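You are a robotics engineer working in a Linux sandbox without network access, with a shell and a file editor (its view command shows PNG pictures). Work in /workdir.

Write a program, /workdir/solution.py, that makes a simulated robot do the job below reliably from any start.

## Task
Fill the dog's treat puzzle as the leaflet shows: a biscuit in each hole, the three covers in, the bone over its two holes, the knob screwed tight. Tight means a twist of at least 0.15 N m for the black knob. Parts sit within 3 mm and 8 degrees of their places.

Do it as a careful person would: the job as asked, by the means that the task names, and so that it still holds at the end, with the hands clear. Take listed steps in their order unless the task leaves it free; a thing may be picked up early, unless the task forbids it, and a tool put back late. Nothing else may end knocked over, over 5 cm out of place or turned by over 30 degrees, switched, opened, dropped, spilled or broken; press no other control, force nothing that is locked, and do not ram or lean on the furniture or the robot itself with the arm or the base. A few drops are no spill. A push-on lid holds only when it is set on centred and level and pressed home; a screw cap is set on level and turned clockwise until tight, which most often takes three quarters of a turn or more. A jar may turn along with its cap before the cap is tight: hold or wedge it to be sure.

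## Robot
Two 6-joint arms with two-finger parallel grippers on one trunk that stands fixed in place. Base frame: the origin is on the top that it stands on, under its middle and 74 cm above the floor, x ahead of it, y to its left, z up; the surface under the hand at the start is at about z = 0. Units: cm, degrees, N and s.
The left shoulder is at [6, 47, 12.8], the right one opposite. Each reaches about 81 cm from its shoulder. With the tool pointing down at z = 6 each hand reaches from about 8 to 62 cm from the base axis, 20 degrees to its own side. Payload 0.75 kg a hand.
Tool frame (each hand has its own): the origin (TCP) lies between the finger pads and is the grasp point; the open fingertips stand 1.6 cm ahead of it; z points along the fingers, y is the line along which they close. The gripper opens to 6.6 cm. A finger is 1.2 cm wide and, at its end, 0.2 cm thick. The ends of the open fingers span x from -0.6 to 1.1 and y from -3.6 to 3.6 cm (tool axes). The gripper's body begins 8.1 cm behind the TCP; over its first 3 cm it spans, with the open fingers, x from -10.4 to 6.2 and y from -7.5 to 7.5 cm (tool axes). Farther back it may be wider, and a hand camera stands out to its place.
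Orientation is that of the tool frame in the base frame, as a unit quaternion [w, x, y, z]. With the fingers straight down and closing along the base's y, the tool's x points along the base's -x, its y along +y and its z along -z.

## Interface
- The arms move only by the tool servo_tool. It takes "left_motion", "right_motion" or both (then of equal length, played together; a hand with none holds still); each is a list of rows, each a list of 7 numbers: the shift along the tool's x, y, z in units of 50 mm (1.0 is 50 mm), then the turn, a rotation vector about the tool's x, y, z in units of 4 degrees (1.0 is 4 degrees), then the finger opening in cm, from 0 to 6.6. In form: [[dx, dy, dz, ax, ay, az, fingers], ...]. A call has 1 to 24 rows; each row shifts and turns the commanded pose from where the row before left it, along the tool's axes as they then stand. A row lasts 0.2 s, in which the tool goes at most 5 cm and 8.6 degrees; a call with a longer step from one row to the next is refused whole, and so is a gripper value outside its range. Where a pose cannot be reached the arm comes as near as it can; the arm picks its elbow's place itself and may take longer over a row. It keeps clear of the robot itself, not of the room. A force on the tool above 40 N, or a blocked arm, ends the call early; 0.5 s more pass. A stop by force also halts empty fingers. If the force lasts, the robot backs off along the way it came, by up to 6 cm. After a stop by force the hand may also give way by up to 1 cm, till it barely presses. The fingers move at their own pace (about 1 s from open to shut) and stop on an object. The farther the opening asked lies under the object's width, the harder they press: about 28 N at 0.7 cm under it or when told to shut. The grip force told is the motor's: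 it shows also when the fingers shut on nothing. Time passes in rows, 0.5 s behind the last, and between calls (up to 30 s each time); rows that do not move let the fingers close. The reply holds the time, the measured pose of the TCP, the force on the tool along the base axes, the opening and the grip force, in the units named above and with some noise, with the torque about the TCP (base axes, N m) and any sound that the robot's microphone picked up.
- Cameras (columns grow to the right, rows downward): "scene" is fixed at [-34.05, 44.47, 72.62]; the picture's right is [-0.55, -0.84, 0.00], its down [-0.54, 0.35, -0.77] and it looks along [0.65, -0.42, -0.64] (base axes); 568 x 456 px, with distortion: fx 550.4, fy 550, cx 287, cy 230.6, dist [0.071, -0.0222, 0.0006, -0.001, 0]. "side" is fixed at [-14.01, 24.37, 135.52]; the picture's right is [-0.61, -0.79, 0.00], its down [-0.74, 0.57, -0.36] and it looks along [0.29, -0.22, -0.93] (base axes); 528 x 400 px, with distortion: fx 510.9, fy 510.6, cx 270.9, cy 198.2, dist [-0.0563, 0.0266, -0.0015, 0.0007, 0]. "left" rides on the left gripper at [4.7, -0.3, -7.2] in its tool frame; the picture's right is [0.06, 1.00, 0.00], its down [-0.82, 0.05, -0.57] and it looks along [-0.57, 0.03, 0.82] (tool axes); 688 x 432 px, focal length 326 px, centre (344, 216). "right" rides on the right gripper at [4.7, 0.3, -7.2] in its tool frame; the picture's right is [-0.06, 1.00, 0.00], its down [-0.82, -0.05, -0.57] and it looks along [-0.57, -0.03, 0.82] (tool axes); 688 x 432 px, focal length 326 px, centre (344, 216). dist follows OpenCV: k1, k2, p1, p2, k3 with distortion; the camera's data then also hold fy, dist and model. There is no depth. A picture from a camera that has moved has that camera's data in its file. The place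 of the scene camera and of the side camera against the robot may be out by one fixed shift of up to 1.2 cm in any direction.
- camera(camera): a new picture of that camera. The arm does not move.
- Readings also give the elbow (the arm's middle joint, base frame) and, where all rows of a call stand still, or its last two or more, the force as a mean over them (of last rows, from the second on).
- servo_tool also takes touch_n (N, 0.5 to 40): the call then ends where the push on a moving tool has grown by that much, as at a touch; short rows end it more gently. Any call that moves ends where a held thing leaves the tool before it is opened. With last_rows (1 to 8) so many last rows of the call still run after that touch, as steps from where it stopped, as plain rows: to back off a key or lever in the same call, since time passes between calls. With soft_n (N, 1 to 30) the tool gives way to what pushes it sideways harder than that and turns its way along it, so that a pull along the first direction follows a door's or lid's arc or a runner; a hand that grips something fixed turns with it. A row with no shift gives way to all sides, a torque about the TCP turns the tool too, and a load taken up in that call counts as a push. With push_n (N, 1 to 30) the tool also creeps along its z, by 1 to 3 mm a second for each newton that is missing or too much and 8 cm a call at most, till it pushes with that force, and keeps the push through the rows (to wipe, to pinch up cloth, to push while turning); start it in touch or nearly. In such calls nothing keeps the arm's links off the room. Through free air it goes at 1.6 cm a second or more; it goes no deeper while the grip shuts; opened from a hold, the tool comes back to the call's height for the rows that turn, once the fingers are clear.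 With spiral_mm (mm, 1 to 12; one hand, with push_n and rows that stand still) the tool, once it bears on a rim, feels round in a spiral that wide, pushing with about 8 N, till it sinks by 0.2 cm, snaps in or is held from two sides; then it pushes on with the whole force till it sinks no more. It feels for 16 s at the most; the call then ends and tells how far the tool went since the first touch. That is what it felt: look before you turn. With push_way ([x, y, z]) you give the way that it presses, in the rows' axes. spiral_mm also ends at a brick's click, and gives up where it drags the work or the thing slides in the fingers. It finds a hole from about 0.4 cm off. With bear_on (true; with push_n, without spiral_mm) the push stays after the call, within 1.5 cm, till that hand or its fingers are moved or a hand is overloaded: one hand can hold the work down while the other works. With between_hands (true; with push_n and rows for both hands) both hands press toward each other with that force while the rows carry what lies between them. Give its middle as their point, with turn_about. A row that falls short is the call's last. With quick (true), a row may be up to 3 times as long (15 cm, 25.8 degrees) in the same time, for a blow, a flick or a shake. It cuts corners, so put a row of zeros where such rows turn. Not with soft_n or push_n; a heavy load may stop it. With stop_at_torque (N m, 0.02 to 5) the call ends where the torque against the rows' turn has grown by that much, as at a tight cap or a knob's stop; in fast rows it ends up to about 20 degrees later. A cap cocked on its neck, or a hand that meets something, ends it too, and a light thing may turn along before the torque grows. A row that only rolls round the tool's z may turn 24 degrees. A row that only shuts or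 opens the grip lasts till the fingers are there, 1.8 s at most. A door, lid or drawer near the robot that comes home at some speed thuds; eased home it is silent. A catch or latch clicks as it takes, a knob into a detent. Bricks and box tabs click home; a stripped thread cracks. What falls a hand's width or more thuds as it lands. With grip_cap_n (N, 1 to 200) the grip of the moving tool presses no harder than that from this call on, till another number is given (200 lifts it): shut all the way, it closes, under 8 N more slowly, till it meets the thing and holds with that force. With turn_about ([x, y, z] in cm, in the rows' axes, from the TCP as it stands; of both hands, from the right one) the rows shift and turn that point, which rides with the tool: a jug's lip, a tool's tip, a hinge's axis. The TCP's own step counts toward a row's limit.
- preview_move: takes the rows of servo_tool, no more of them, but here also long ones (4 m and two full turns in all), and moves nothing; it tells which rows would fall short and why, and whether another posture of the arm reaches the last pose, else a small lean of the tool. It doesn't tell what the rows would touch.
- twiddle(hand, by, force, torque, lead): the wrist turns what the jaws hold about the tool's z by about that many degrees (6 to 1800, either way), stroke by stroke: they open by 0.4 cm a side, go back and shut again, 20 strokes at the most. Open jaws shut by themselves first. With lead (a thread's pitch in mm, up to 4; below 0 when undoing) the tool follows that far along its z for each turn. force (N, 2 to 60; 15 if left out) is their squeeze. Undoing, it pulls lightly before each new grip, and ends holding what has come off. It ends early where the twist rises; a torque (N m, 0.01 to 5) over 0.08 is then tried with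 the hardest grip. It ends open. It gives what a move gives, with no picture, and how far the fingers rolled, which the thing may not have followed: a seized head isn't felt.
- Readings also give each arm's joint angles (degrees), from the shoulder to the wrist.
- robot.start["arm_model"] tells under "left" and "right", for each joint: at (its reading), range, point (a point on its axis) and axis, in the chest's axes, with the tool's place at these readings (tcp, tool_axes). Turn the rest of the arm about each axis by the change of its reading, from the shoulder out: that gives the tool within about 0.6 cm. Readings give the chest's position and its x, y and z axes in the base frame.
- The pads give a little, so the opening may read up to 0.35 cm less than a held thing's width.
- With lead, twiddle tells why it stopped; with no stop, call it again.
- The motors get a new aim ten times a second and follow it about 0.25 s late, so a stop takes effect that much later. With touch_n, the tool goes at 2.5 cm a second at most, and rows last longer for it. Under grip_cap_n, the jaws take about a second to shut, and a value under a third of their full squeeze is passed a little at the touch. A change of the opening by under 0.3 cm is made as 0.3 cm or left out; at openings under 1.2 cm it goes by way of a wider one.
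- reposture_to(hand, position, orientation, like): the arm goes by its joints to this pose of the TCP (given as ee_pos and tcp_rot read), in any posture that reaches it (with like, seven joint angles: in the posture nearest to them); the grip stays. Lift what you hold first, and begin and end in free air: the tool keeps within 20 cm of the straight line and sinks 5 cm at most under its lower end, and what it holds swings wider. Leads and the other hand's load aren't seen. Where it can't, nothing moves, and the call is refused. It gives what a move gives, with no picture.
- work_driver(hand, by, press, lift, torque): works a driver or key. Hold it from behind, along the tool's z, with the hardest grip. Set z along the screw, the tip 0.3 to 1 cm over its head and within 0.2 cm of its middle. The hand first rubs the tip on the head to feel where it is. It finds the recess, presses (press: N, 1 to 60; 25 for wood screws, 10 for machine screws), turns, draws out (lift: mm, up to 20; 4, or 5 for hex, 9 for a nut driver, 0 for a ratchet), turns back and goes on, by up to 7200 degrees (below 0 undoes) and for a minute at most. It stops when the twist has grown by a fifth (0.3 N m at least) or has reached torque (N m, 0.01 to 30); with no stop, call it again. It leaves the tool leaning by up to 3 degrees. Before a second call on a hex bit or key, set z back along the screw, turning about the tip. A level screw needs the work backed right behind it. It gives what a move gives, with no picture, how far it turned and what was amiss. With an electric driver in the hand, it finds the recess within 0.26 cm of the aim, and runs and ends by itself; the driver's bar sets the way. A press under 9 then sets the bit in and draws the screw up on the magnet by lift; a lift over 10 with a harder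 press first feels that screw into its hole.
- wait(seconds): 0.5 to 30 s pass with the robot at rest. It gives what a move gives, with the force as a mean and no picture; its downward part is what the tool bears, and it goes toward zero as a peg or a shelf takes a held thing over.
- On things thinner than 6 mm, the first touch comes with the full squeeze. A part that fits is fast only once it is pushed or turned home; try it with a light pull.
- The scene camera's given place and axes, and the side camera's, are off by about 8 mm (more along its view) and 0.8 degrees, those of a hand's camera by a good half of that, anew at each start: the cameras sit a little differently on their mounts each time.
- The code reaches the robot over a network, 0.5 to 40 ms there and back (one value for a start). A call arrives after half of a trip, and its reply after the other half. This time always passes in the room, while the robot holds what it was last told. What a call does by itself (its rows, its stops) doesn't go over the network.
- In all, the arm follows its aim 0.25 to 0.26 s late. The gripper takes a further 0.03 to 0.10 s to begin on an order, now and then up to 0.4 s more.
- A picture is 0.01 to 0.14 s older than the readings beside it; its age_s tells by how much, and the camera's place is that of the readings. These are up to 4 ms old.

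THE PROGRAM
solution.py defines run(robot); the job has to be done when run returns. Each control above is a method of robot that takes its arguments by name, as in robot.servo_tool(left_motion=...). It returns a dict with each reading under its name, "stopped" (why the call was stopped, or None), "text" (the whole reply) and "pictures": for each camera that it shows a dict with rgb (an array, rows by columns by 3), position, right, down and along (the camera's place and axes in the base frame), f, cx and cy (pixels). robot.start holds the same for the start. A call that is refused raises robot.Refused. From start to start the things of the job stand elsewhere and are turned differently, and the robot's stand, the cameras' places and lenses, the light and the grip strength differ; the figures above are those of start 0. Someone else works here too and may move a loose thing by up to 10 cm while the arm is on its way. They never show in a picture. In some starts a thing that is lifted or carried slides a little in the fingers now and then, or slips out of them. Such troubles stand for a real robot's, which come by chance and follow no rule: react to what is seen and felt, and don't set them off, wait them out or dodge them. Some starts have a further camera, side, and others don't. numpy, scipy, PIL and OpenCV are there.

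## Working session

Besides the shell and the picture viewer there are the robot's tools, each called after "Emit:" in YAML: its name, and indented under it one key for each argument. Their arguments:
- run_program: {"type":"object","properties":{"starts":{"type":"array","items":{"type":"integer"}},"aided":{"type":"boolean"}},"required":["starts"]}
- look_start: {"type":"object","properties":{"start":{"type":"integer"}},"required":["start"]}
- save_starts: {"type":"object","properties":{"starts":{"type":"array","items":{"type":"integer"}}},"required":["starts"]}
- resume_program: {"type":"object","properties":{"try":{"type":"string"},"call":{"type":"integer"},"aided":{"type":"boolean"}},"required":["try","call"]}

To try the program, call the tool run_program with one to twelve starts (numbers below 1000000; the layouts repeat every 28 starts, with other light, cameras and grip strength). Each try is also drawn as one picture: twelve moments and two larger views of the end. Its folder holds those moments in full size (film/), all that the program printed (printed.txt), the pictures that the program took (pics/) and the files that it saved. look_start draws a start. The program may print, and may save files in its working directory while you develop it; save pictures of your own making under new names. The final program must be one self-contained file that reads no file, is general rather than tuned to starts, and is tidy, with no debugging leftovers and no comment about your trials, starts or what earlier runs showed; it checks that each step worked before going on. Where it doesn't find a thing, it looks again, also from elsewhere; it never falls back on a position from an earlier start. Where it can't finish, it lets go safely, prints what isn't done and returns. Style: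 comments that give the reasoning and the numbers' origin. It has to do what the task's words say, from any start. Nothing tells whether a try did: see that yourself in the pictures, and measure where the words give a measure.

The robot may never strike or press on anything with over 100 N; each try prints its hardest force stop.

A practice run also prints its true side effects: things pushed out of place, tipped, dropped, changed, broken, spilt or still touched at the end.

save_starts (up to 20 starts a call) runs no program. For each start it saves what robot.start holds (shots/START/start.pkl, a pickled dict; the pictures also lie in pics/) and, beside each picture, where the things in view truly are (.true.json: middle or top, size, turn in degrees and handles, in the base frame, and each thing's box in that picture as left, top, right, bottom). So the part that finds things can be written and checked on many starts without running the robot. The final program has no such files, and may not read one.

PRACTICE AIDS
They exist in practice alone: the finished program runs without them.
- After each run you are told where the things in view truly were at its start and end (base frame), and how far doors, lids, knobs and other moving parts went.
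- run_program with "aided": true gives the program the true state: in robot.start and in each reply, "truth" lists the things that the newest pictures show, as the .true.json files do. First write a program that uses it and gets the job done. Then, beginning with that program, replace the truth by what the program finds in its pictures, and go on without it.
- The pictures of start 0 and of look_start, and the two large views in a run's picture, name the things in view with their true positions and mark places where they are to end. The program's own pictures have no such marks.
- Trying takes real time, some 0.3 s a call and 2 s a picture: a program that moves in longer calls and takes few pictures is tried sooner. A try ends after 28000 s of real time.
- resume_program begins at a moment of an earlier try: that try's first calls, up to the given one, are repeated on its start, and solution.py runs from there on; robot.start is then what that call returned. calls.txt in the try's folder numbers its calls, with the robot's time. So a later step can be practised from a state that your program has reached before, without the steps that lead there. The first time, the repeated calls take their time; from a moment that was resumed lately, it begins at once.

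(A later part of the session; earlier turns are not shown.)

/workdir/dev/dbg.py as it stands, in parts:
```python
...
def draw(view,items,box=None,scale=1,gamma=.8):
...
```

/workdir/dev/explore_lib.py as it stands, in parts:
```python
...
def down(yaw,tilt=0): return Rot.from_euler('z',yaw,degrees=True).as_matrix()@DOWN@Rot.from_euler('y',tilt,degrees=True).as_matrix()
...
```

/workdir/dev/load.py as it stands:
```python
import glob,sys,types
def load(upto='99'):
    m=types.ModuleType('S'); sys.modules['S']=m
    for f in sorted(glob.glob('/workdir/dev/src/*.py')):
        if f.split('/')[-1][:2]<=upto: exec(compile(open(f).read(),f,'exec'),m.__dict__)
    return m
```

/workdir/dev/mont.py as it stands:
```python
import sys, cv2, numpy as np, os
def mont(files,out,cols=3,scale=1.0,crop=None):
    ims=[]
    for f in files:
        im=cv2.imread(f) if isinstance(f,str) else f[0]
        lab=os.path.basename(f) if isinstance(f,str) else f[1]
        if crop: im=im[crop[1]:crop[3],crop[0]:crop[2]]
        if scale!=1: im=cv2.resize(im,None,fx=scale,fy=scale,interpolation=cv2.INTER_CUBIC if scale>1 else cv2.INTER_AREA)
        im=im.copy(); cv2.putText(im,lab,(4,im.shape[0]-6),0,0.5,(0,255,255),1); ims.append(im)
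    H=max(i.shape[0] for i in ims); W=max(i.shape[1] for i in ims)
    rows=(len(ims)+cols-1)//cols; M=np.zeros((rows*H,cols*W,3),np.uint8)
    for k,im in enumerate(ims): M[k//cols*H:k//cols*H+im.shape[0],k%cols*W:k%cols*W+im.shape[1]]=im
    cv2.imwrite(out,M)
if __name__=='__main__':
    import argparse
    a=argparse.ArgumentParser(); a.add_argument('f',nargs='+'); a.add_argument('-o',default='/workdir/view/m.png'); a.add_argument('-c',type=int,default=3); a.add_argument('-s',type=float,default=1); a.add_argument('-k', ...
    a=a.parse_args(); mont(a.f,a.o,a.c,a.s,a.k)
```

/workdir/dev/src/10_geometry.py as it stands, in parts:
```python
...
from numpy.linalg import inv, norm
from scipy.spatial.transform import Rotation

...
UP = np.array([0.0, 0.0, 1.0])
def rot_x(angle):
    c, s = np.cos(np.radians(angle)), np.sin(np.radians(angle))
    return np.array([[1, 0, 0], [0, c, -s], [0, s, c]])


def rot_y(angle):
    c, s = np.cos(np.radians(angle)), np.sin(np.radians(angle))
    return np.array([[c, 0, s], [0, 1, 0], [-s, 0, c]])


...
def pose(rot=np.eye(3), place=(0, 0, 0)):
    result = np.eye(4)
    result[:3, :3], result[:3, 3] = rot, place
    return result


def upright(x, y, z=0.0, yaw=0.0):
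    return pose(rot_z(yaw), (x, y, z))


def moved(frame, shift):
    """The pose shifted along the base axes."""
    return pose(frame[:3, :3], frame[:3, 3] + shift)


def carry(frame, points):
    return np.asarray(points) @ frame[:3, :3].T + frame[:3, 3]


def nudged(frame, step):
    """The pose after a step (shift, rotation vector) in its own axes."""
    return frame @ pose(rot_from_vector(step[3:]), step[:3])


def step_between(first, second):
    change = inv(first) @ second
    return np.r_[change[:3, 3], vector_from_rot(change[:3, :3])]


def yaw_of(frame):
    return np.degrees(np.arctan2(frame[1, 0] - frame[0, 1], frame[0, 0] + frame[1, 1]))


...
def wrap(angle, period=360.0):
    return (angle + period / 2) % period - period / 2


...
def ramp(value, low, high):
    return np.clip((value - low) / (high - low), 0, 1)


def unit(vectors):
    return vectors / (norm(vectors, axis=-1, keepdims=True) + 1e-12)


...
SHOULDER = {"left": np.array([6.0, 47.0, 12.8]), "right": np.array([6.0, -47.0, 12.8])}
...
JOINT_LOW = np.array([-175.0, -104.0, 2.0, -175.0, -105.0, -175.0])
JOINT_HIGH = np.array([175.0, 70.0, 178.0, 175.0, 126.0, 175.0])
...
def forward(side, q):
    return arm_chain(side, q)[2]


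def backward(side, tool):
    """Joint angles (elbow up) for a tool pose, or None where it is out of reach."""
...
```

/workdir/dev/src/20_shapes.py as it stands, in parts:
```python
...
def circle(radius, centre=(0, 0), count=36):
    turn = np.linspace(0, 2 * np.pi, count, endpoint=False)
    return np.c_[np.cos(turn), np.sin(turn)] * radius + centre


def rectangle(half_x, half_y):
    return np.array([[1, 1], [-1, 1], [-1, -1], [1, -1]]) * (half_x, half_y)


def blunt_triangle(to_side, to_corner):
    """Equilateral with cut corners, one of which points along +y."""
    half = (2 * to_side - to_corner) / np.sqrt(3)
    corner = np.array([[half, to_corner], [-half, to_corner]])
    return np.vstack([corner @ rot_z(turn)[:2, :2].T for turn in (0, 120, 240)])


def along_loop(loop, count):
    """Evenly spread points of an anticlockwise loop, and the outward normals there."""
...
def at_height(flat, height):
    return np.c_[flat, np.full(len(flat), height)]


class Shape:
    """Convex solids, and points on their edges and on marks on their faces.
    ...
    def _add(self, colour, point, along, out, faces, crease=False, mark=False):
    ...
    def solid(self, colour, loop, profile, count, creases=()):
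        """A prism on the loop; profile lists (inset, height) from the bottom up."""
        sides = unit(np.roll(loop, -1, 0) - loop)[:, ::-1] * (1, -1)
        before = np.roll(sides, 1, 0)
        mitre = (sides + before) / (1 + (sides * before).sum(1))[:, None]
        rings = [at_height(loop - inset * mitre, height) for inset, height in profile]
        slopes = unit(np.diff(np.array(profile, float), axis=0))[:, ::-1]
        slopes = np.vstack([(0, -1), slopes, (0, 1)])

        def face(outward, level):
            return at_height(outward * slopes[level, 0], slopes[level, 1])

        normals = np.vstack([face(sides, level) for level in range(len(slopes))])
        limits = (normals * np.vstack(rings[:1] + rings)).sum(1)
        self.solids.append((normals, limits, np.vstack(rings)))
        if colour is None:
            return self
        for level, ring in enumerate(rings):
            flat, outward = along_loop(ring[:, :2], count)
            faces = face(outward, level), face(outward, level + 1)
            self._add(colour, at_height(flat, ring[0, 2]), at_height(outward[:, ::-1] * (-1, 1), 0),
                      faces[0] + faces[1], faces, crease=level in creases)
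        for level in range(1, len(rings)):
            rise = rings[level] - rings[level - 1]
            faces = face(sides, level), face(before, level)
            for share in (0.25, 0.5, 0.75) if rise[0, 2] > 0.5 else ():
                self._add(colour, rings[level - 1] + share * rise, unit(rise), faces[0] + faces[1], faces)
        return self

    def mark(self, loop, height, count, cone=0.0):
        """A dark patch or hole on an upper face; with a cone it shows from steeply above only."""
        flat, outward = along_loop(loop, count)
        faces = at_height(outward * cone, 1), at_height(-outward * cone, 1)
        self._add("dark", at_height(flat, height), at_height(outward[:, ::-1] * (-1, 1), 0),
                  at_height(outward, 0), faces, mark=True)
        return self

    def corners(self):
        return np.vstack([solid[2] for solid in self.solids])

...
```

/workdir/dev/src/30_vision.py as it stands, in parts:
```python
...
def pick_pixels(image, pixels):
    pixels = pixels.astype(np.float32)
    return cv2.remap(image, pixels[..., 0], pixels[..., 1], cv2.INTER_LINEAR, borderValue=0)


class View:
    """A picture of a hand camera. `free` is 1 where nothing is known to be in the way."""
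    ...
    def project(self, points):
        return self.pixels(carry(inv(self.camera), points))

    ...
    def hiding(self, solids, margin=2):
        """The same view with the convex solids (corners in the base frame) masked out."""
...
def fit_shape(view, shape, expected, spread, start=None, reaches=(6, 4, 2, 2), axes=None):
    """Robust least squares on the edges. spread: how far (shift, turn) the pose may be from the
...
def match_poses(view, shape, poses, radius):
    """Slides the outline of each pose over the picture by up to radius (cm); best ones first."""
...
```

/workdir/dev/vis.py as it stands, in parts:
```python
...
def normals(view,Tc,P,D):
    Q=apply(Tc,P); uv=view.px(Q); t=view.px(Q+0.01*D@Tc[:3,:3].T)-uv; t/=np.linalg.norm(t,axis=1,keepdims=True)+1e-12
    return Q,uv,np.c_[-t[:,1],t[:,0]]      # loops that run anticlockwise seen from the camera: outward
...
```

```bash
cd /workdir/dev/src; python - <<'E'
s=open('20_shapes.py').read()
s=s.replace('''    def corners(self):''','''    def dark_line(self, start, end, out, count):
        """An edge of a finger, which the hand's camera always sees from behind."""
        points = np.linspace(start, end, count + 4)[2:-2]
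        self._add("dark", points, np.tile(unit(end - start), (count, 1)), np.tile(out, (count, 1)),
                  (-UP, -UP), mark=True)
        return self

    def corners_at(self, placed):
        return [carry(placed, corners) for _, _, corners in self.solids]

    def planes_at(self, placed, margin=0.0):
        """Each solid, grown by the margin, as the half-spaces normals @ point < limits."""
        turned = [(normals @ placed[:3, :3].T, limits) for normals, limits, _ in self.solids]
        return [(normals, limits + normals @ placed[:3, 3] + margin) for normals, limits in turned]

    def corners(self):''')
s=s.replace('''        self.solids.append((normals, limits, np.vstack(rings)))''','''        distinct = slice(len(loop) - 1, 1 - len(loop))  # the two end faces come once per side
        self.solids.append((normals[distinct], limits[distinct], np.vstack(rings)))''')
open('20_shapes.py','w').write(s)
E
cat > 25_things.py <<'E'
class Kind:
    """A sort of loose part and how it is gripped.

    colour: the map in which it is looked for. period: the turn after which it looks and fits the
    same (0 if round). width: what the fingers close on. tips: how high over its underside the
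    fingertips end. squeeze: the grip force in N.
    """

    def __init__(self, name, shape, colour, period, width, tips, squeeze):
        self.name, self.shape, self.colour, self.period = name, shape, colour, period
        self.width, self.tips, self.squeeze = width, tips, squeeze
        self.height = shape.corners()[:, 2].max()
        self.radius = norm(shape.corners()[:, :2], axis=1).max()

    def likenesses(self):
        """The turns that leave the part as it is; for a round one, every 10 degrees."""
        return np.arange(0, 360, self.period or 10)


def cover_kind(name, colour, plate, period):
    """A 0.8 cm plate with a wooden handle; the fingers take the handle's 2.1 cm head."""
    shape = Shape().solid(colour, plate, [(0, 0), (0, 0.8)], 48, creases=(1,))
    shape.solid(None, circle(0.6, count=12), [(0, 0.8), (0, 1.95)], 0)
    shape.solid("wood", circle(1.05), [(0, 1.95), (0, 3.08), (0.3, 3.4)], 24, creases=(1, 2))
    return Kind(name, shape, colour, period, width=2.1, tips=1.7, squeeze=20)


def bone_shape():
    shape = Shape().solid("white", rectangle(6.4, 1.8), [(0, 0), (0, 1.4)], 90, creases=(1,))
    for lobe in rectangle(6.4, 1.2):
        shape.solid("white", circle(1.5, lobe, 24), [(0, 0), (0, 1.4)], 20, creases=(1,))
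    return shape.mark(circle(0.63), 1.4, 20)


def knob_shape():
    shape = Shape().solid(None, circle(1.2, count=18), [(0, 0), (0, 0.67)], 0)
    return shape.solid("black", circle(1.59), [(0, 0.67), (0, 1.78), (0.29, 2.1)], 36, creases=(1, 2))


def biscuit_shape():
    profile = [(0.13, 0), (0, 0.13), (0, 1.31), (0.13, 1.5)]
    return Shape().solid("biscuit", circle(1.2), profile, 32, creases=(2, 3))


# A biscuit is held by its upper part, as there is no room for fingers beside it in a hole.
BISCUIT = Kind("biscuit", biscuit_shape(), "biscuit", 0, width=2.4, tips=0.65, squeeze=12)
ROUND_COVER = cover_kind("round cover", "red", circle(2.6), 0)
SQUARE_COVER = cover_kind("square cover", "blue", rectangle(2.4, 2.4), 90)
TRIANGLE_COVER = cover_kind("triangle cover", "green", blunt_triangle(2.0, 2.95), 120)
BONE = Kind("bone", bone_shape(), "white", 180, width=3.6, tips=0.35, squeeze=28)
KNOB = Kind("knob", knob_shape(), "black", 0, width=3.2, tips=0.6, squeeze=28)
KINDS = (BISCUIT, ROUND_COVER, SQUARE_COVER, TRIANGLE_COVER, BONE, KNOB)

# The board's frame has its origin in the middle of the top face, x along its length and y
# towards the stud. Holes and recesses have a 0.15 cm chamfer.
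BOARD_TOP = 3.5
RECESS_DEPTH = 0.8
PLAIN_HOLES = ((-4.8, 5.0), (4.8, 5.0))
STUD = (0.0, 5.0)
STUD_HEIGHT = 2.9
RECESSES = {ROUND_COVER: ((-9.2, -4.2), circle(2.7)),
            SQUARE_COVER: ((0.0, -4.2), rectangle(2.5, 2.5)),
            TRIANGLE_COVER: ((9.2, -4.8), blunt_triangle(2.1, 3.05))}


def board_shape():
    quarters = [circle(1.8, corner, 16)[np.arange(4 * k, 4 * k + 5) % 16]
                for k, corner in enumerate(rectangle(12.7, 7.7))]
    shape = Shape().solid("wood", np.vstack(quarters), [(0, -3.2), (0, 0)], 130, creases=(1,))
    for hole in PLAIN_HOLES:
        shape.mark(circle(1.5, hole), -0.15, 28)
    for centre, outline in RECESSES.values():
        shape.mark(outline + centre, -0.15, 32).mark(circle(1.5, centre), -RECESS_DEPTH, 24, cone=1.0)
    for sign in (-1, 1):  # the two printed paws
        paw = upright(11.2 * sign, 4.95, 0, -20 * sign)
        blots = [(circle(1) * (0.68, 0.62), 12)]
        blots += [(circle(1) * (0.28, 0.37) + toe, 6)
                  for toe in ((0.42, 1.47), (-0.42, 1.47), (1.07, 0.81), (-1.07, 0.81))]
        for loop, count in blots:
            shape.mark(carry(paw, at_height(loop, 0))[:, :2], 0, count)
    return shape.solid(None, circle(0.57, STUD, 10), [(0, 0), (0, STUD_HEIGHT)], 0)


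BOARD = board_shape()

# The leaflet is an A3 sheet on a stand. Its frame lies on the table under the middle of the
# sheet's lower edge, with x pointing away from the reader; the sheet leans back by 27 degrees.
SHEET = Shape().solid("white", rectangle(14.85, 21.0), [(0, -0.05), (0, 0)], 120)
SHEET_IN_LEAFLET = pose(rot_y(-63), rot_y(-63) @ (14.85, 0, 0))
LEAFLET = Shape().solid(None, np.array([[0, 0], [19.3, 0], [13.5, 26.5]]), [(0, -21), (0, 21)], 0)
LEAFLET_UPRIGHT = pose(rot_x(90))

# The fingers in the tool frame, as the hand cameras show them: (x, y beyond the gap, z).
FINGER_OUTLINE = np.array([[1.72, 2.16, -2.7], [0.82, 0.18, 1.79], [0.82, 0.0, 1.79],
                           [-0.17, 0.0, 1.79], [-1.9, 0.48, -3.0]])
FINGER_HULL = np.array([[0.82, 0.0, 1.79], [-0.17, 0.0, 1.79], [0.82, 0.2, 1.79], [-0.17, 0.2, 1.79],
                        [1.0, 0.6, 0.85], [-0.5, 0.6, 0.85], [1.2, 1.0, -0.1], [-0.85, 1.0, -0.1],
                        [1.4, 1.4, -1.0], [-1.2, 1.4, -1.0], [1.8, 2.3, -3.0], [-1.9, 2.3, -3.0],
                        [2.3, 3.6, -5.0], [-2.6, 3.6, -5.0]])
PAD = np.array([0.3, 0.0, 1.39])  # middle of the grip, 0.4 cm behind the fingertips
OPEN = 6.6


def both_fingers(points, gap):
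    return [(points + (0, gap / 2, 0)) * (1, sign, 1) for sign in (1, -1)]


def finger_shape(gap):
    shape = Shape()
    for sign, (back, outer, near, far, root) in zip((1, -1), both_fingers(FINGER_OUTLINE, gap)):
        shape.dark_line(0.6 * back + 0.4 * outer, outer, (0, sign, 1), 14)
        shape.dark_line(near, far, (0, -sign, 0), 6).dark_line(far, root, (0, -sign, 0), 16)
    return shape


def finger_screens(gap):
    """Two convex pieces per finger that cover what it hides, out to the picture's border."""
    inner = np.array([[-2.98, 0.78, -6.0]])
    wedge = np.vstack([FINGER_OUTLINE, inner])
    flank = np.vstack([FINGER_OUTLINE[:1], inner, FINGER_OUTLINE[:1] + (0, 9, 0), inner + (0, 9, 0)])
    return both_fingers(wedge, gap) + both_fingers(flank, gap)


def gripper_body():
    """Points on the gripper's body, as the robot's description gives it, and on the wrist."""
    rim = along_loop(rectangle(8.3, 7.5) + (-2.1, 0), 20)[0]
    rim = np.vstack([rim, rectangle(8.3, 7.5) + (-2.1, 0), rectangle(4, 4)])
    wrist = [at_height(circle(5.0, count=8), z) for z in (-17, -21, -25)]
    return np.vstack([at_height(rim, -8.1), at_height(rim, -13.0)] + wrist)


GRIPPER_BODY = gripper_body()
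E
cat > 40_arm.py <<'E'
# ---------------------------------------------------------------------------
# Moving an arm exactly, although its joints are soft and their readings are off.
# ---------------------------------------------------------------------------


class Setback(Exception):
    """A step did not work out; it is tried afresh from what can be seen then."""


def camera_pose(picture):
    left, _, right = np.linalg.svd(np.c_[picture["right"], picture["down"], picture["along"]])
    return pose(left @ right, picture["position"])


def steps_between(first, second, length=3.0, turn=6.0):
    """Poses on the straight way, the second included; 3 cm and 6 degrees fit in a row."""
    step = step_between(first, second)
    count = int(np.ceil(max(norm(step[:3]) / length, norm(step[3:]) / turn, 1e-6)))
    return [nudged(first, step * k / count) for k in range(1, count + 1)]


class Arm:
    """One arm. Poses given to and by it are true ones: calibration is applied inside.

    A joint only follows once its aim is ahead by more than its friction band, so its lag
    (aim less reading) is middle + PLAY or middle - PLAY after moving up or down. The middle
    depends on the load and is kept up to date from every move.
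    """

    # Half widths of the bands in degrees, a little under those of slow sweeps to and fro:
    # falling short is put right by the next step, while overshooting would hunt.
    PLAY = np.array([0.24, 0.62, 0.42, 0.1, 0.1, 0.25])

    def __init__(self, robot, side):
        self.robot, self.side = robot, side
        self.offsets = np.zeros(6)
        self.middle = np.zeros(6)
        self.opening = OPEN
        self._read(robot.start)
        self.aim = self.read_pose
        self.given_mount = inv(self.read_pose) @ camera_pose(robot.start["pictures"][side])
        self.mount = self.given_mount

    def _read(self, reply):
        w, x, y, z = reply[self.side + "_tcp_rot"]
        self.read_pose = pose(Rotation.from_quat([x, y, z, w]).as_matrix(), reply[self.side + "_ee_pos"])
        self.q = backward(self.side, self.read_pose)
        if self.q is None:  # fully stretched; the left arm's readings are mirrored
            sign = -1 if self.side == "left" else 1
            self.q = np.delete(reply[self.side + "_joint angles"], 2) * np.array([sign, 1, 1, sign, 1, sign])
        self.gap = reply[self.side + "_finger_gap"]
        self.torque = np.array(reply[self.side + "_wrist_torque"])

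    @property
    def tool(self):
        return forward(self.side, self.q + self.offsets)

    def joints_for(self, tool):
        """The readings at which the hand truly has this pose; None if that is out of reach."""
        q = backward(self.side, tool)
        if q is None:
            return None
        q = q - self.offsets
        # The elbow is straight at 11 degrees; close to that the arm gets inexact.
        return q if q[2] > 24 and q[4] > 12 and (q > JOINT_LOW + 5).all() and (q < JOINT_HIGH - 5).all() else None

    def play(self, aims, rest=0, **options):
        """Sends the aims (poses as the motors read them) as rows, and then rest still rows."""
        rows, last = [], self.aim
        for aim in aims:
            for between in steps_between(last, aim, 4.8, 8.2):
                step = step_between(last, between)
                rows.append((between, [*map(float, step / (5, 5, 5, 4, 4, 4)), self.opening]))
                last = between
        rows += [(last, [0.0] * 6 + [self.opening])] * rest
        before = self.q
        for first in range(0, len(rows), 24):
            chunk = rows[first:first + 24]
            reply = self.robot.servo_tool(**{self.side + "_motion": [row for _, row in chunk]}, **options)
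            self.aim = chunk[-1][0]
            if self.took(reply):
                return reply
        self._learn_lag(before)
        return reply

    def took(self, reply):
        """Takes in a reply. True if the call ended early: the robot then aims where it stands."""
        self._read(reply)
        early = bool(reply["stopped"]) or "out of reach" in reply["text"] or "now the measured" in reply["text"]
        if early:
            self.aim = self.read_pose
        return early

    def _learn_lag(self, before):
        aimed = backward(self.side, self.aim)
        if aimed is None:
            return
        lag, change = aimed - self.q, self.q - before
        edge = lag - np.sign(change) * self.PLAY
        middle = np.where((abs(change) > 0.25) & (self.PLAY > 0.2), edge, self.middle)
        self.middle = np.clip(np.clip(middle, lag - self.PLAY, lag + self.PLAY), -2, 2)

    def _must(self, aims, rest=0, **options):
        last = aims[-1] if aims else self.aim
        reply = self.play(aims, rest, **options)
        if norm(step_between(self.aim, last)) > 1e-6:
            raise Setback(f"the {self.side} arm was stopped: {reply['stopped'] or 'out of reach'}")

    def follow(self, tools, rest=0):
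        """Goes through true poses, each joint aimed ahead by its lag."""
        aims, q = [], self.q
        for tool in tools:
            goal = self.joints_for(tool)
            if goal is None:
                raise Setback(f"a pose is out of the {self.side} arm's reach")
            aims.append(forward(self.side, goal + self.middle + self.PLAY * np.clip((goal - q) / 0.3, -1, 1)))
            q = goal
        self._must(aims, rest)

    def straight(self, tool, length=2.0, rest=0):
        self.follow(steps_between(self.tool, tool, length), rest)

    def shift_to(self, place, length=0.6):
        """Takes the TCP to a place by shifts alone: rows that turn add about 1 mm of scatter."""
        aim, q, aims = self.aim, self.q, []
        start = self.tool[:3, 3]
        count = int(np.ceil(norm(place - start) / length + 1e-6))
        for goal in np.linspace(start, place, count + 1)[1:]:
            for _ in range(40):  # the aim is drawn on until the joints would have followed
                aimed = backward(self.side, aim)
                if aimed is None:
                    raise Setback(f"a place is out of the {self.side} arm's reach")
                after = np.clip(q, aimed - self.middle - self.PLAY, aimed - self.middle + self.PLAY)
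                short = goal - forward(self.side, after + self.offsets)[:3, 3]
                if norm(short) < 0.01:
                    break
                aim = moved(aim, short)
            aims.append(aim)
            q = after
        self._must(aims)

    def settle(self, place, sideways=0.06, upward=0.1, point=(0, 0, 0), tries=7):
        """Shifts until the point of the tool is at the place. False if it does not get there."""
        for attempt in range(tries + 1):
            short = place - carry(self.tool, point)
            if norm(short[:2]) < sideways and abs(short[2]) < upward:
                return True
            if attempt < tries:
                self.shift_to(self.tool[:3, 3] + short)
        return False

    def fingers(self, opening, squeeze=None):
        self.opening = float(opening)
        self._must([], 2, **({} if squeeze is None else {"grip_cap_n": float(squeeze)}))

    def look(self):
        picture = self.robot.camera(camera=self.side)["pictures"][self.side]
        q = backward(self.side, camera_pose(picture) @ inv(self.given_mount))
        return Shot(self, picture, self.q if q is None else q, self.gap)


class Shot:
    """A picture with the readings that go with it, to be viewed under the latest calibration."""

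    def __init__(self, arm, picture, q, gap):
        self.arm, self.picture, self.q, self.gap = arm, picture, q, gap

    def tool(self):
        return forward(self.arm.side, self.q + self.arm.offsets)

    def view(self):
        view = View(self.picture, self.tool() @ self.arm.mount)
        return view.hiding([carry(self.tool(), screen) for screen in finger_screens(self.gap)], margin=3)
E
cat > 50_calibration.py <<'E'
# ---------------------------------------------------------------------------
# Calibration. Each joint reads off by a constant of up to some degrees, and each camera
# sits up to 2 cm from its given place. Pictures of the board and of the fingers give both.
# ---------------------------------------------------------------------------

OFFSET_SPREAD = np.array([1.2, 0.5, 0.5, 3.0, 2.0, 2.5])
MOUNT_SPREAD = np.array([0.4, 0.4, 1.2, 0.6, 0.6, 0.6])
ARM_SCATTER = np.array([0.03, 0.03, 0.03, 0.08, 0.08, 0.08])  # what the constants leave unexplained


def whitener(fit, relative):
    """Scales a miss of the fitted pose (relative: as the camera has it) to unit variance."""
    back = inv(relative)
    lever = np.cross(back[:3, 3], back[:3, :3].T).T * np.pi / 180
    transfer = np.block([[back[:3, :3], lever], [np.zeros((3, 3)), back[:3, :3]]])
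    variance = inv(fit.information + 1e-3 * np.eye(6)) + transfer @ np.diag(ARM_SCATTER**2) @ transfer.T
    return np.linalg.cholesky(inv(variance)).T


class Calibration:
    def __init__(self, arms):
        self.arms = arms
        self.boards, self.fingers = [], []

    def add_fingers(self, shot):
        """The fingers' edges tell where the camera sits on the hand. True if they were found."""
        arm, shape = shot.arm, finger_shape(shot.gap)
        view = View(shot.picture, np.eye(4))
        expected = inv(arm.given_mount)
        fits = [fit_shape(view, shape, expected, MOUNT_SPREAD, moved(expected, depth * UP),
                          (16, 12, 8, 5, 3, 2, 2), axes=np.eye(3))
                for depth in (-2.4, -1.6, -0.8, 0, 0.8, 1.6)]
        best = max(fits, key=lambda fit: fit.count)
        if best.score < 0.7:
            return False
        self.fingers.append((arm, best.pose, whitener(best, best.pose)))
        arm.mount = inv(best.pose)
        return True

    def add_board(self, shot, view, fit):
        relative = inv(view.camera) @ fit.pose
        self.boards.append((shot, relative, whitener(fit, relative)))

    def _adjust(self, stay):
        """Least squares; stay numbers, for each picture, the place at which the board then stood."""
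        def unpack(values):
            arms = {arm: (values[12 * k:12 * k + 6], nudged(arm.given_mount, values[12 * k + 6:12 * k + 12]))
                    for k, arm in enumerate(self.arms)}
            return arms, [upright(x, y, BOARD_TOP, yaw) for x, y, yaw in values[24:].reshape(-1, 3)]

        def misses(values):
            arms, boards = unpack(values)
            parts = [values[:24] / np.tile(np.r_[OFFSET_SPREAD, MOUNT_SPREAD], 2)]
            parts += [scale @ step_between(relative, inv(arms[arm][1])) for arm, relative, scale in self.fingers]
            for (shot, relative, scale), number in zip(self.boards, stay):
                offsets, mount = arms[shot.arm]
                camera = forward(shot.arm.side, shot.q + offsets) @ mount
                parts.append(scale @ step_between(camera @ relative, boards[number]))
            return np.concatenate(parts)

        guess = [np.r_[arm.offsets, step_between(arm.given_mount, arm.mount)] for arm in self.arms]
        for number in range(stay[-1] + 1):
            shot, relative, _ = self.boards[list(stay).index(number)]
            board = shot.tool() @ shot.arm.mount @ relative
            guess.append([board[0, 3], board[1, 3], yaw_of(board)])
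        result = least_squares(misses, np.concatenate(guess), method="lm", ftol=1e-4)
        return result.cost, *unpack(result.x)

    def solve(self):
        """Updates the arms and returns the board's latest pose.

        Someone may have slid the board between two pictures. A sound fit costs less than 3 a
        picture; while it costs more, the break in the series that helps most is allowed for.
        """
        count = len(self.boards)
        stay = np.zeros(count, int)
        best = self._adjust(stay)
        for _ in range(min(3, count - 1)):
            if best[0] < 10 + 3 * count:
                break
            options = [stay + (np.arange(count) >= k) for k in range(1, count) if stay[k] == stay[k - 1]]
            best, stay = min(((self._adjust(option), option) for option in options), key=lambda pair: pair[0][0])
        self.cost, arms, boards = best
        for arm, (offsets, mount) in arms.items():
            arm.offsets, arm.mount = offsets, mount
        return boards[-1]
E
sed -i 's/^from scipy.spatial.transform import Rotation/from scipy.optimize import least_squares\nfrom scipy.spatial.transform import Rotation/' 10_geometry.py
cat >> 30_vision.py <<'E'


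def find_board(view, spread):
    """Looks for the board anywhere in the picture; None if it is not there."""
    cell = 0.5
    xs, ys = np.arange(-25, 85, cell), np.arange(-75, 75, cell)
    ground = at_height(np.stack(np.meshgrid(xs, ys), -1).reshape(-1, 2), BOARD_TOP)
    pixels = view.project(ground).reshape(len(ys), len(xs), 2)
    wood, free = pick_pixels(view.maps["wood"], pixels), pick_pixels(view.free, pixels)
    if (wood * free).sum() * cell**2 < 30:
        return None
    # Seen from straight above, wood should fill the outline and end there, and holes be dark.
    light = -pick_pixels(view.maps["dark"], pixels)
    bright = ramp(light - np.percentile(light[wood * free > 0.5], 70), -0.9, -0.3)
    plan = (wood * (0.4 + 0.6 * bright) - 0.45) * free
    template = np.zeros((88, 88), np.float32)
    template[19:69, 9:79] = -1
    template[25:63, 15:73] = 1
    for x, y in PLAIN_HOLES + tuple(centre for centre, _ in RECESSES.values()):
        cv2.circle(template, (round(43.5 + x / cell), round(43.5 + y / cell)), 3, -2, -1)
    peaks = []
    for yaw in range(0, 360, 6):
        turned = cv2.warpAffine(template, cv2.getRotationMatrix2D((43.5, 43.5), -yaw, 1), (88, 88))
        _, height, _, (column, row) = cv2.minMaxLoc(cv2.matchTemplate(plan, turned, cv2.TM_CCORR))
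        peaks.append((height, upright(xs[column] + 43.5 * cell, ys[row] + 43.5 * cell, BOARD_TOP, yaw)))
    fits = [fit_shape(view, BOARD, placed, spread, reaches=(14, 12, 9, 6, 4, 2, 2))
            for _, placed in sorted(peaks, key=lambda peak: -peak[0])[:8]]
    best = max(fits, key=lambda fit: fit.count * fit.score)
    return best if best.score > 0.7 and best.count > 110 else None
E
cd ..; cat > u16.py <<'E'
from load import load; S=load('50'); from S import *; from dbg import *
import pickle,time,types,sys
from mont import mont
XS=pickle.load(open('XS.pkl','rb')); ims=[]
for s in (0,1,2,10,13,15):
    L=[e for e in pickle.load(open(f'/workdir/runs/005_start{s}/log.pkl','rb')) if e['kind']=='pic']
    rob=types.SimpleNamespace(start=pickle.load(open(f'/workdir/shots/{s}/start.pkl','rb')))
    A={h:Arm(rob,h) for h in SHOULDER}; C=Calibration(list(A.values())); t=time.time(); miss=0; sc=[]
    def shot(e): h=e['h']; pc=e['o']['pictures'][h]; return Shot(A[h],pc,backward(h,camera_pose(pc)@inv(A[h].given_mount)),e['last'][h+'_finger_gap'])
    for h in A:
        B=[e for e in L if e['h']==h and e['tag']=='board']; ok=C.add_fingers(shot(B[0])); ok2=C.add_fingers(shot([e for e in L if e['h']==h and e['tag']=='fingers' and 1.5<e['last'][h+'_finger_gap']<3][0]))
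        if not(ok and ok2): print('fingers failed')
        for e in B[::2]:
            sh=shot(e); v=sh.view(); f=find_board(v,[3,3,2,5,5,5])
            if f is None: miss+=1; ims.append((img(v),'miss'))
            else: C.add_board(sh,v,f); sc.append(f.score)
    t1=time.time(); b=C.solve(); tr=[t for t in e['o']['truth'] if 'board' in t['name']][0]
    print(s,'n',len(sc),'miss',miss,'minscore %.2f cost %.1f'%(min(sc),C.cost),'t %.1f %.1f'%(t1-t,time.time()-t1),b[:2,3]-tr['centre'][:2],round(wrap(yaw_of(b)-tr['yaw']),1),*[A[h].offsets-XS[s,h][2] for h in A],*[step_between(XS[s,h][1],A[h].mount)[:3] for h in A])
    ims.append((draw(sh.view(),[(BOARD,b)]),str(s)))
mont(ims[:9],'/workdir/view/m1.png',3,scale=.7)
E
OMP_NUM_THREADS=1 python u16.py 2>&1 | tail -20
```

```text
0 n 22 miss 0 minscore 0.93 cost 29.7 t 9.5 0.7 [-0.32  0.14] -0.4 [-0.28 -0.16 -0.18 -0.14  0.42 -0.78] [ 0.29 -0.15 -0.23  0.11  0.26  0.1 ] [ 0.01  0.09 -0.03] [ 0.01  0.1  -0.03]
1 n 22 miss 0 minscore 0.89 cost 39.4 t 12.2 0.3 [-0.46 -0.1 ] -0.0 [-0.6  -0.16 -0.4  -0.01  0.54 -0.3 ] [ 0.52 -0.34  0.01 -0.08  0.36  0.15] [ 0.07 -0.09 -0.05] [ 0.09  0.02 -0.01]
2 n 20 miss 2 minscore 0.88 cost 49.0 t 10.5 0.6 [-0.43  0.25] 0.4 [-0.42 -0.22 -0.35 -0.12  0.59 -0.25] [ 0.57 -0.03 -0.55 -0.02  0.59  0.7 ] [ 0.02 -0.06 -0.01] [ 0.05  0.03 -0.01]
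10 n 22 miss 0 minscore 0.81 cost 41.3 t 9.8 0.6 [0.76 0.23] 0.0 [ 0.86 -0.22 -0.15  0.03  0.25 -0.37] [-0.21 -0.22 -0.14 -0.01  0.37  0.34] [ 0.1   0.06 -0.03] [-0.06  0.08 -0.01]
13 n 21 miss 1 minscore 0.86 cost 44.0 t 8.2 6.8 [-0.78  0.58] 0.6 [-1.39 -0.13 -0.45 -0.04  0.51  0.35] [ 1.01 -0.17 -0.44 -0.03  0.56 -0.08] [ 0.02 -0.1  -0.06] [ 0.07 -0.01  0.06]
15 n 22 miss 0 minscore 0.87 cost 40.9 t 7.7 0.3 [-0.03  0.3 ] 0.3 [-0.03 -0.02 -0.62 -0.04  0.6  -0.15] [-0.02 -0.11 -0.3   0.04  0.29  0.42] [ 0.08 -0.02 -0.02] [0.01 0.12 0.02]
```

```bash
cd /workdir/dev; cat > u17.py <<'E'
from load import load; S=load('50'); from S import *; from dbg import *
import pickle,time,types,sys
from mont import mont
s=0
L=[e for e in pickle.load(open(f'/workdir/runs/005_start{s}/log.pkl','rb')) if e['kind']=='pic']
rob=types.SimpleNamespace(start=pickle.load(open(f'/workdir/shots/{s}/start.pkl','rb')))
A={h:Arm(rob,h) for h in SHOULDER}; C=Calibration(list(A.values())); t=time.time(); miss=0; sc=[]
def shot(e): h=e['h']; pc=e['o']['pictures'][h]; return Shot(A[h],pc,backward(h,camera_pose(pc)@inv(A[h].given_mount)),e['last'][h+'_finger_gap'])
for h in A:
    B=[e for e in L if e['h']==h and e['tag']=='board']; ok=C.add_fingers(shot(B[0])); ok2=C.add_fingers(shot([e for e in L if e['h']==h and e['tag']=='fingers' and 1.5<e['last'][h+'_finger_gap']<3][0]))
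    for e in B[::3]:
        sh=shot(e); v=sh.view(); f=find_board(v,[3,3,2,5,5,5])
        if f is not None: C.add_board(sh,v,f)
b=C.solve(); ims=[]
for e in pickle.load(open('/workdir/runs/006_start0/log.pkl','rb')):
    if e['kind']!='pic' or e['tag']=='stud': continue
    k=[k for k in KINDS if e['tag'] in k.name][0]; p={'biscuit':[18,32,0],'round':[43.7,-20.1,0],'square':[17.7,-19,-106],'triangle':[27.4,-31.3,42],'bone':[31.6,25.9,176],'knob':[12.5,2.5,0]}[e['tag']]
    T0=upright(p[0],p[1],0,p[2]); v=shot(e).view(); f=fit_shape(v,k.shape,T0,[2,2,.5,1,1,20],start=match_poses(v,k.shape,[T0],1.5)[0])
    print(e['tag'],'%.2f'%f.score,f.pose[:3,3]-T0[:3,3],f.pose[:2,2]*57.3); ims.append((draw(v,[(k.shape,f.pose)]),e['tag']))
mont([ims[i] for i in (3,8,13,-3)],'/workdir/view/m1.png',2)
E
OMP_NUM_THREADS=1 python u17.py 2>&1 | awk 'NR%2==1'
```

```text
bone 0.97 [-0.13  0.11  0.15] [ 0.64 -0.1 ]
bone 0.92 [-0.07  0.04  0.11] [0.4  0.07]
bone 0.82 [-0.14  0.05  0.12] [0.18 1.05]
biscuit 0.89 [-0.09  0.13 -0.01] [ 0.1  -0.02]
biscuit 0.93 [-0.04  0.12 -0.09] [ 0.31 -0.23]
biscuit 0.91 [-0.12  0.19 -0.04] [-0.07 -0.14]
triangle 0.92 [ 0.22 -0.16 -0.18] [-0.43 -0.47]
triangle 0.88 [ 0.11 -0.27 -0.1 ] [-0.07 -0.46]
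triangle 0.88 [ 0.12 -0.27 -0.05] [-0.12 -0.02]
square 0.94 [-0.2   0.2  -0.09] [ 0.05 -0.95]
square 0.89 [-0.22  0.11 -0.06] [ 0.17 -0.52]
square 0.91 [-0.21  0.06  0.1 ] [-0.2  -0.32]
round 0.91 [-0.2   0.23 -0.13] [-0.72 -0.49]
round 0.92 [-0.28  0.18 -0.06] [-0.27 -0.64]
knob 0.70 [-0.38  0.11  0.15] [-0.1  -0.05]
knob 0.81 [-0.38  0.14  0.08] [ 0.34 -0.06]
```

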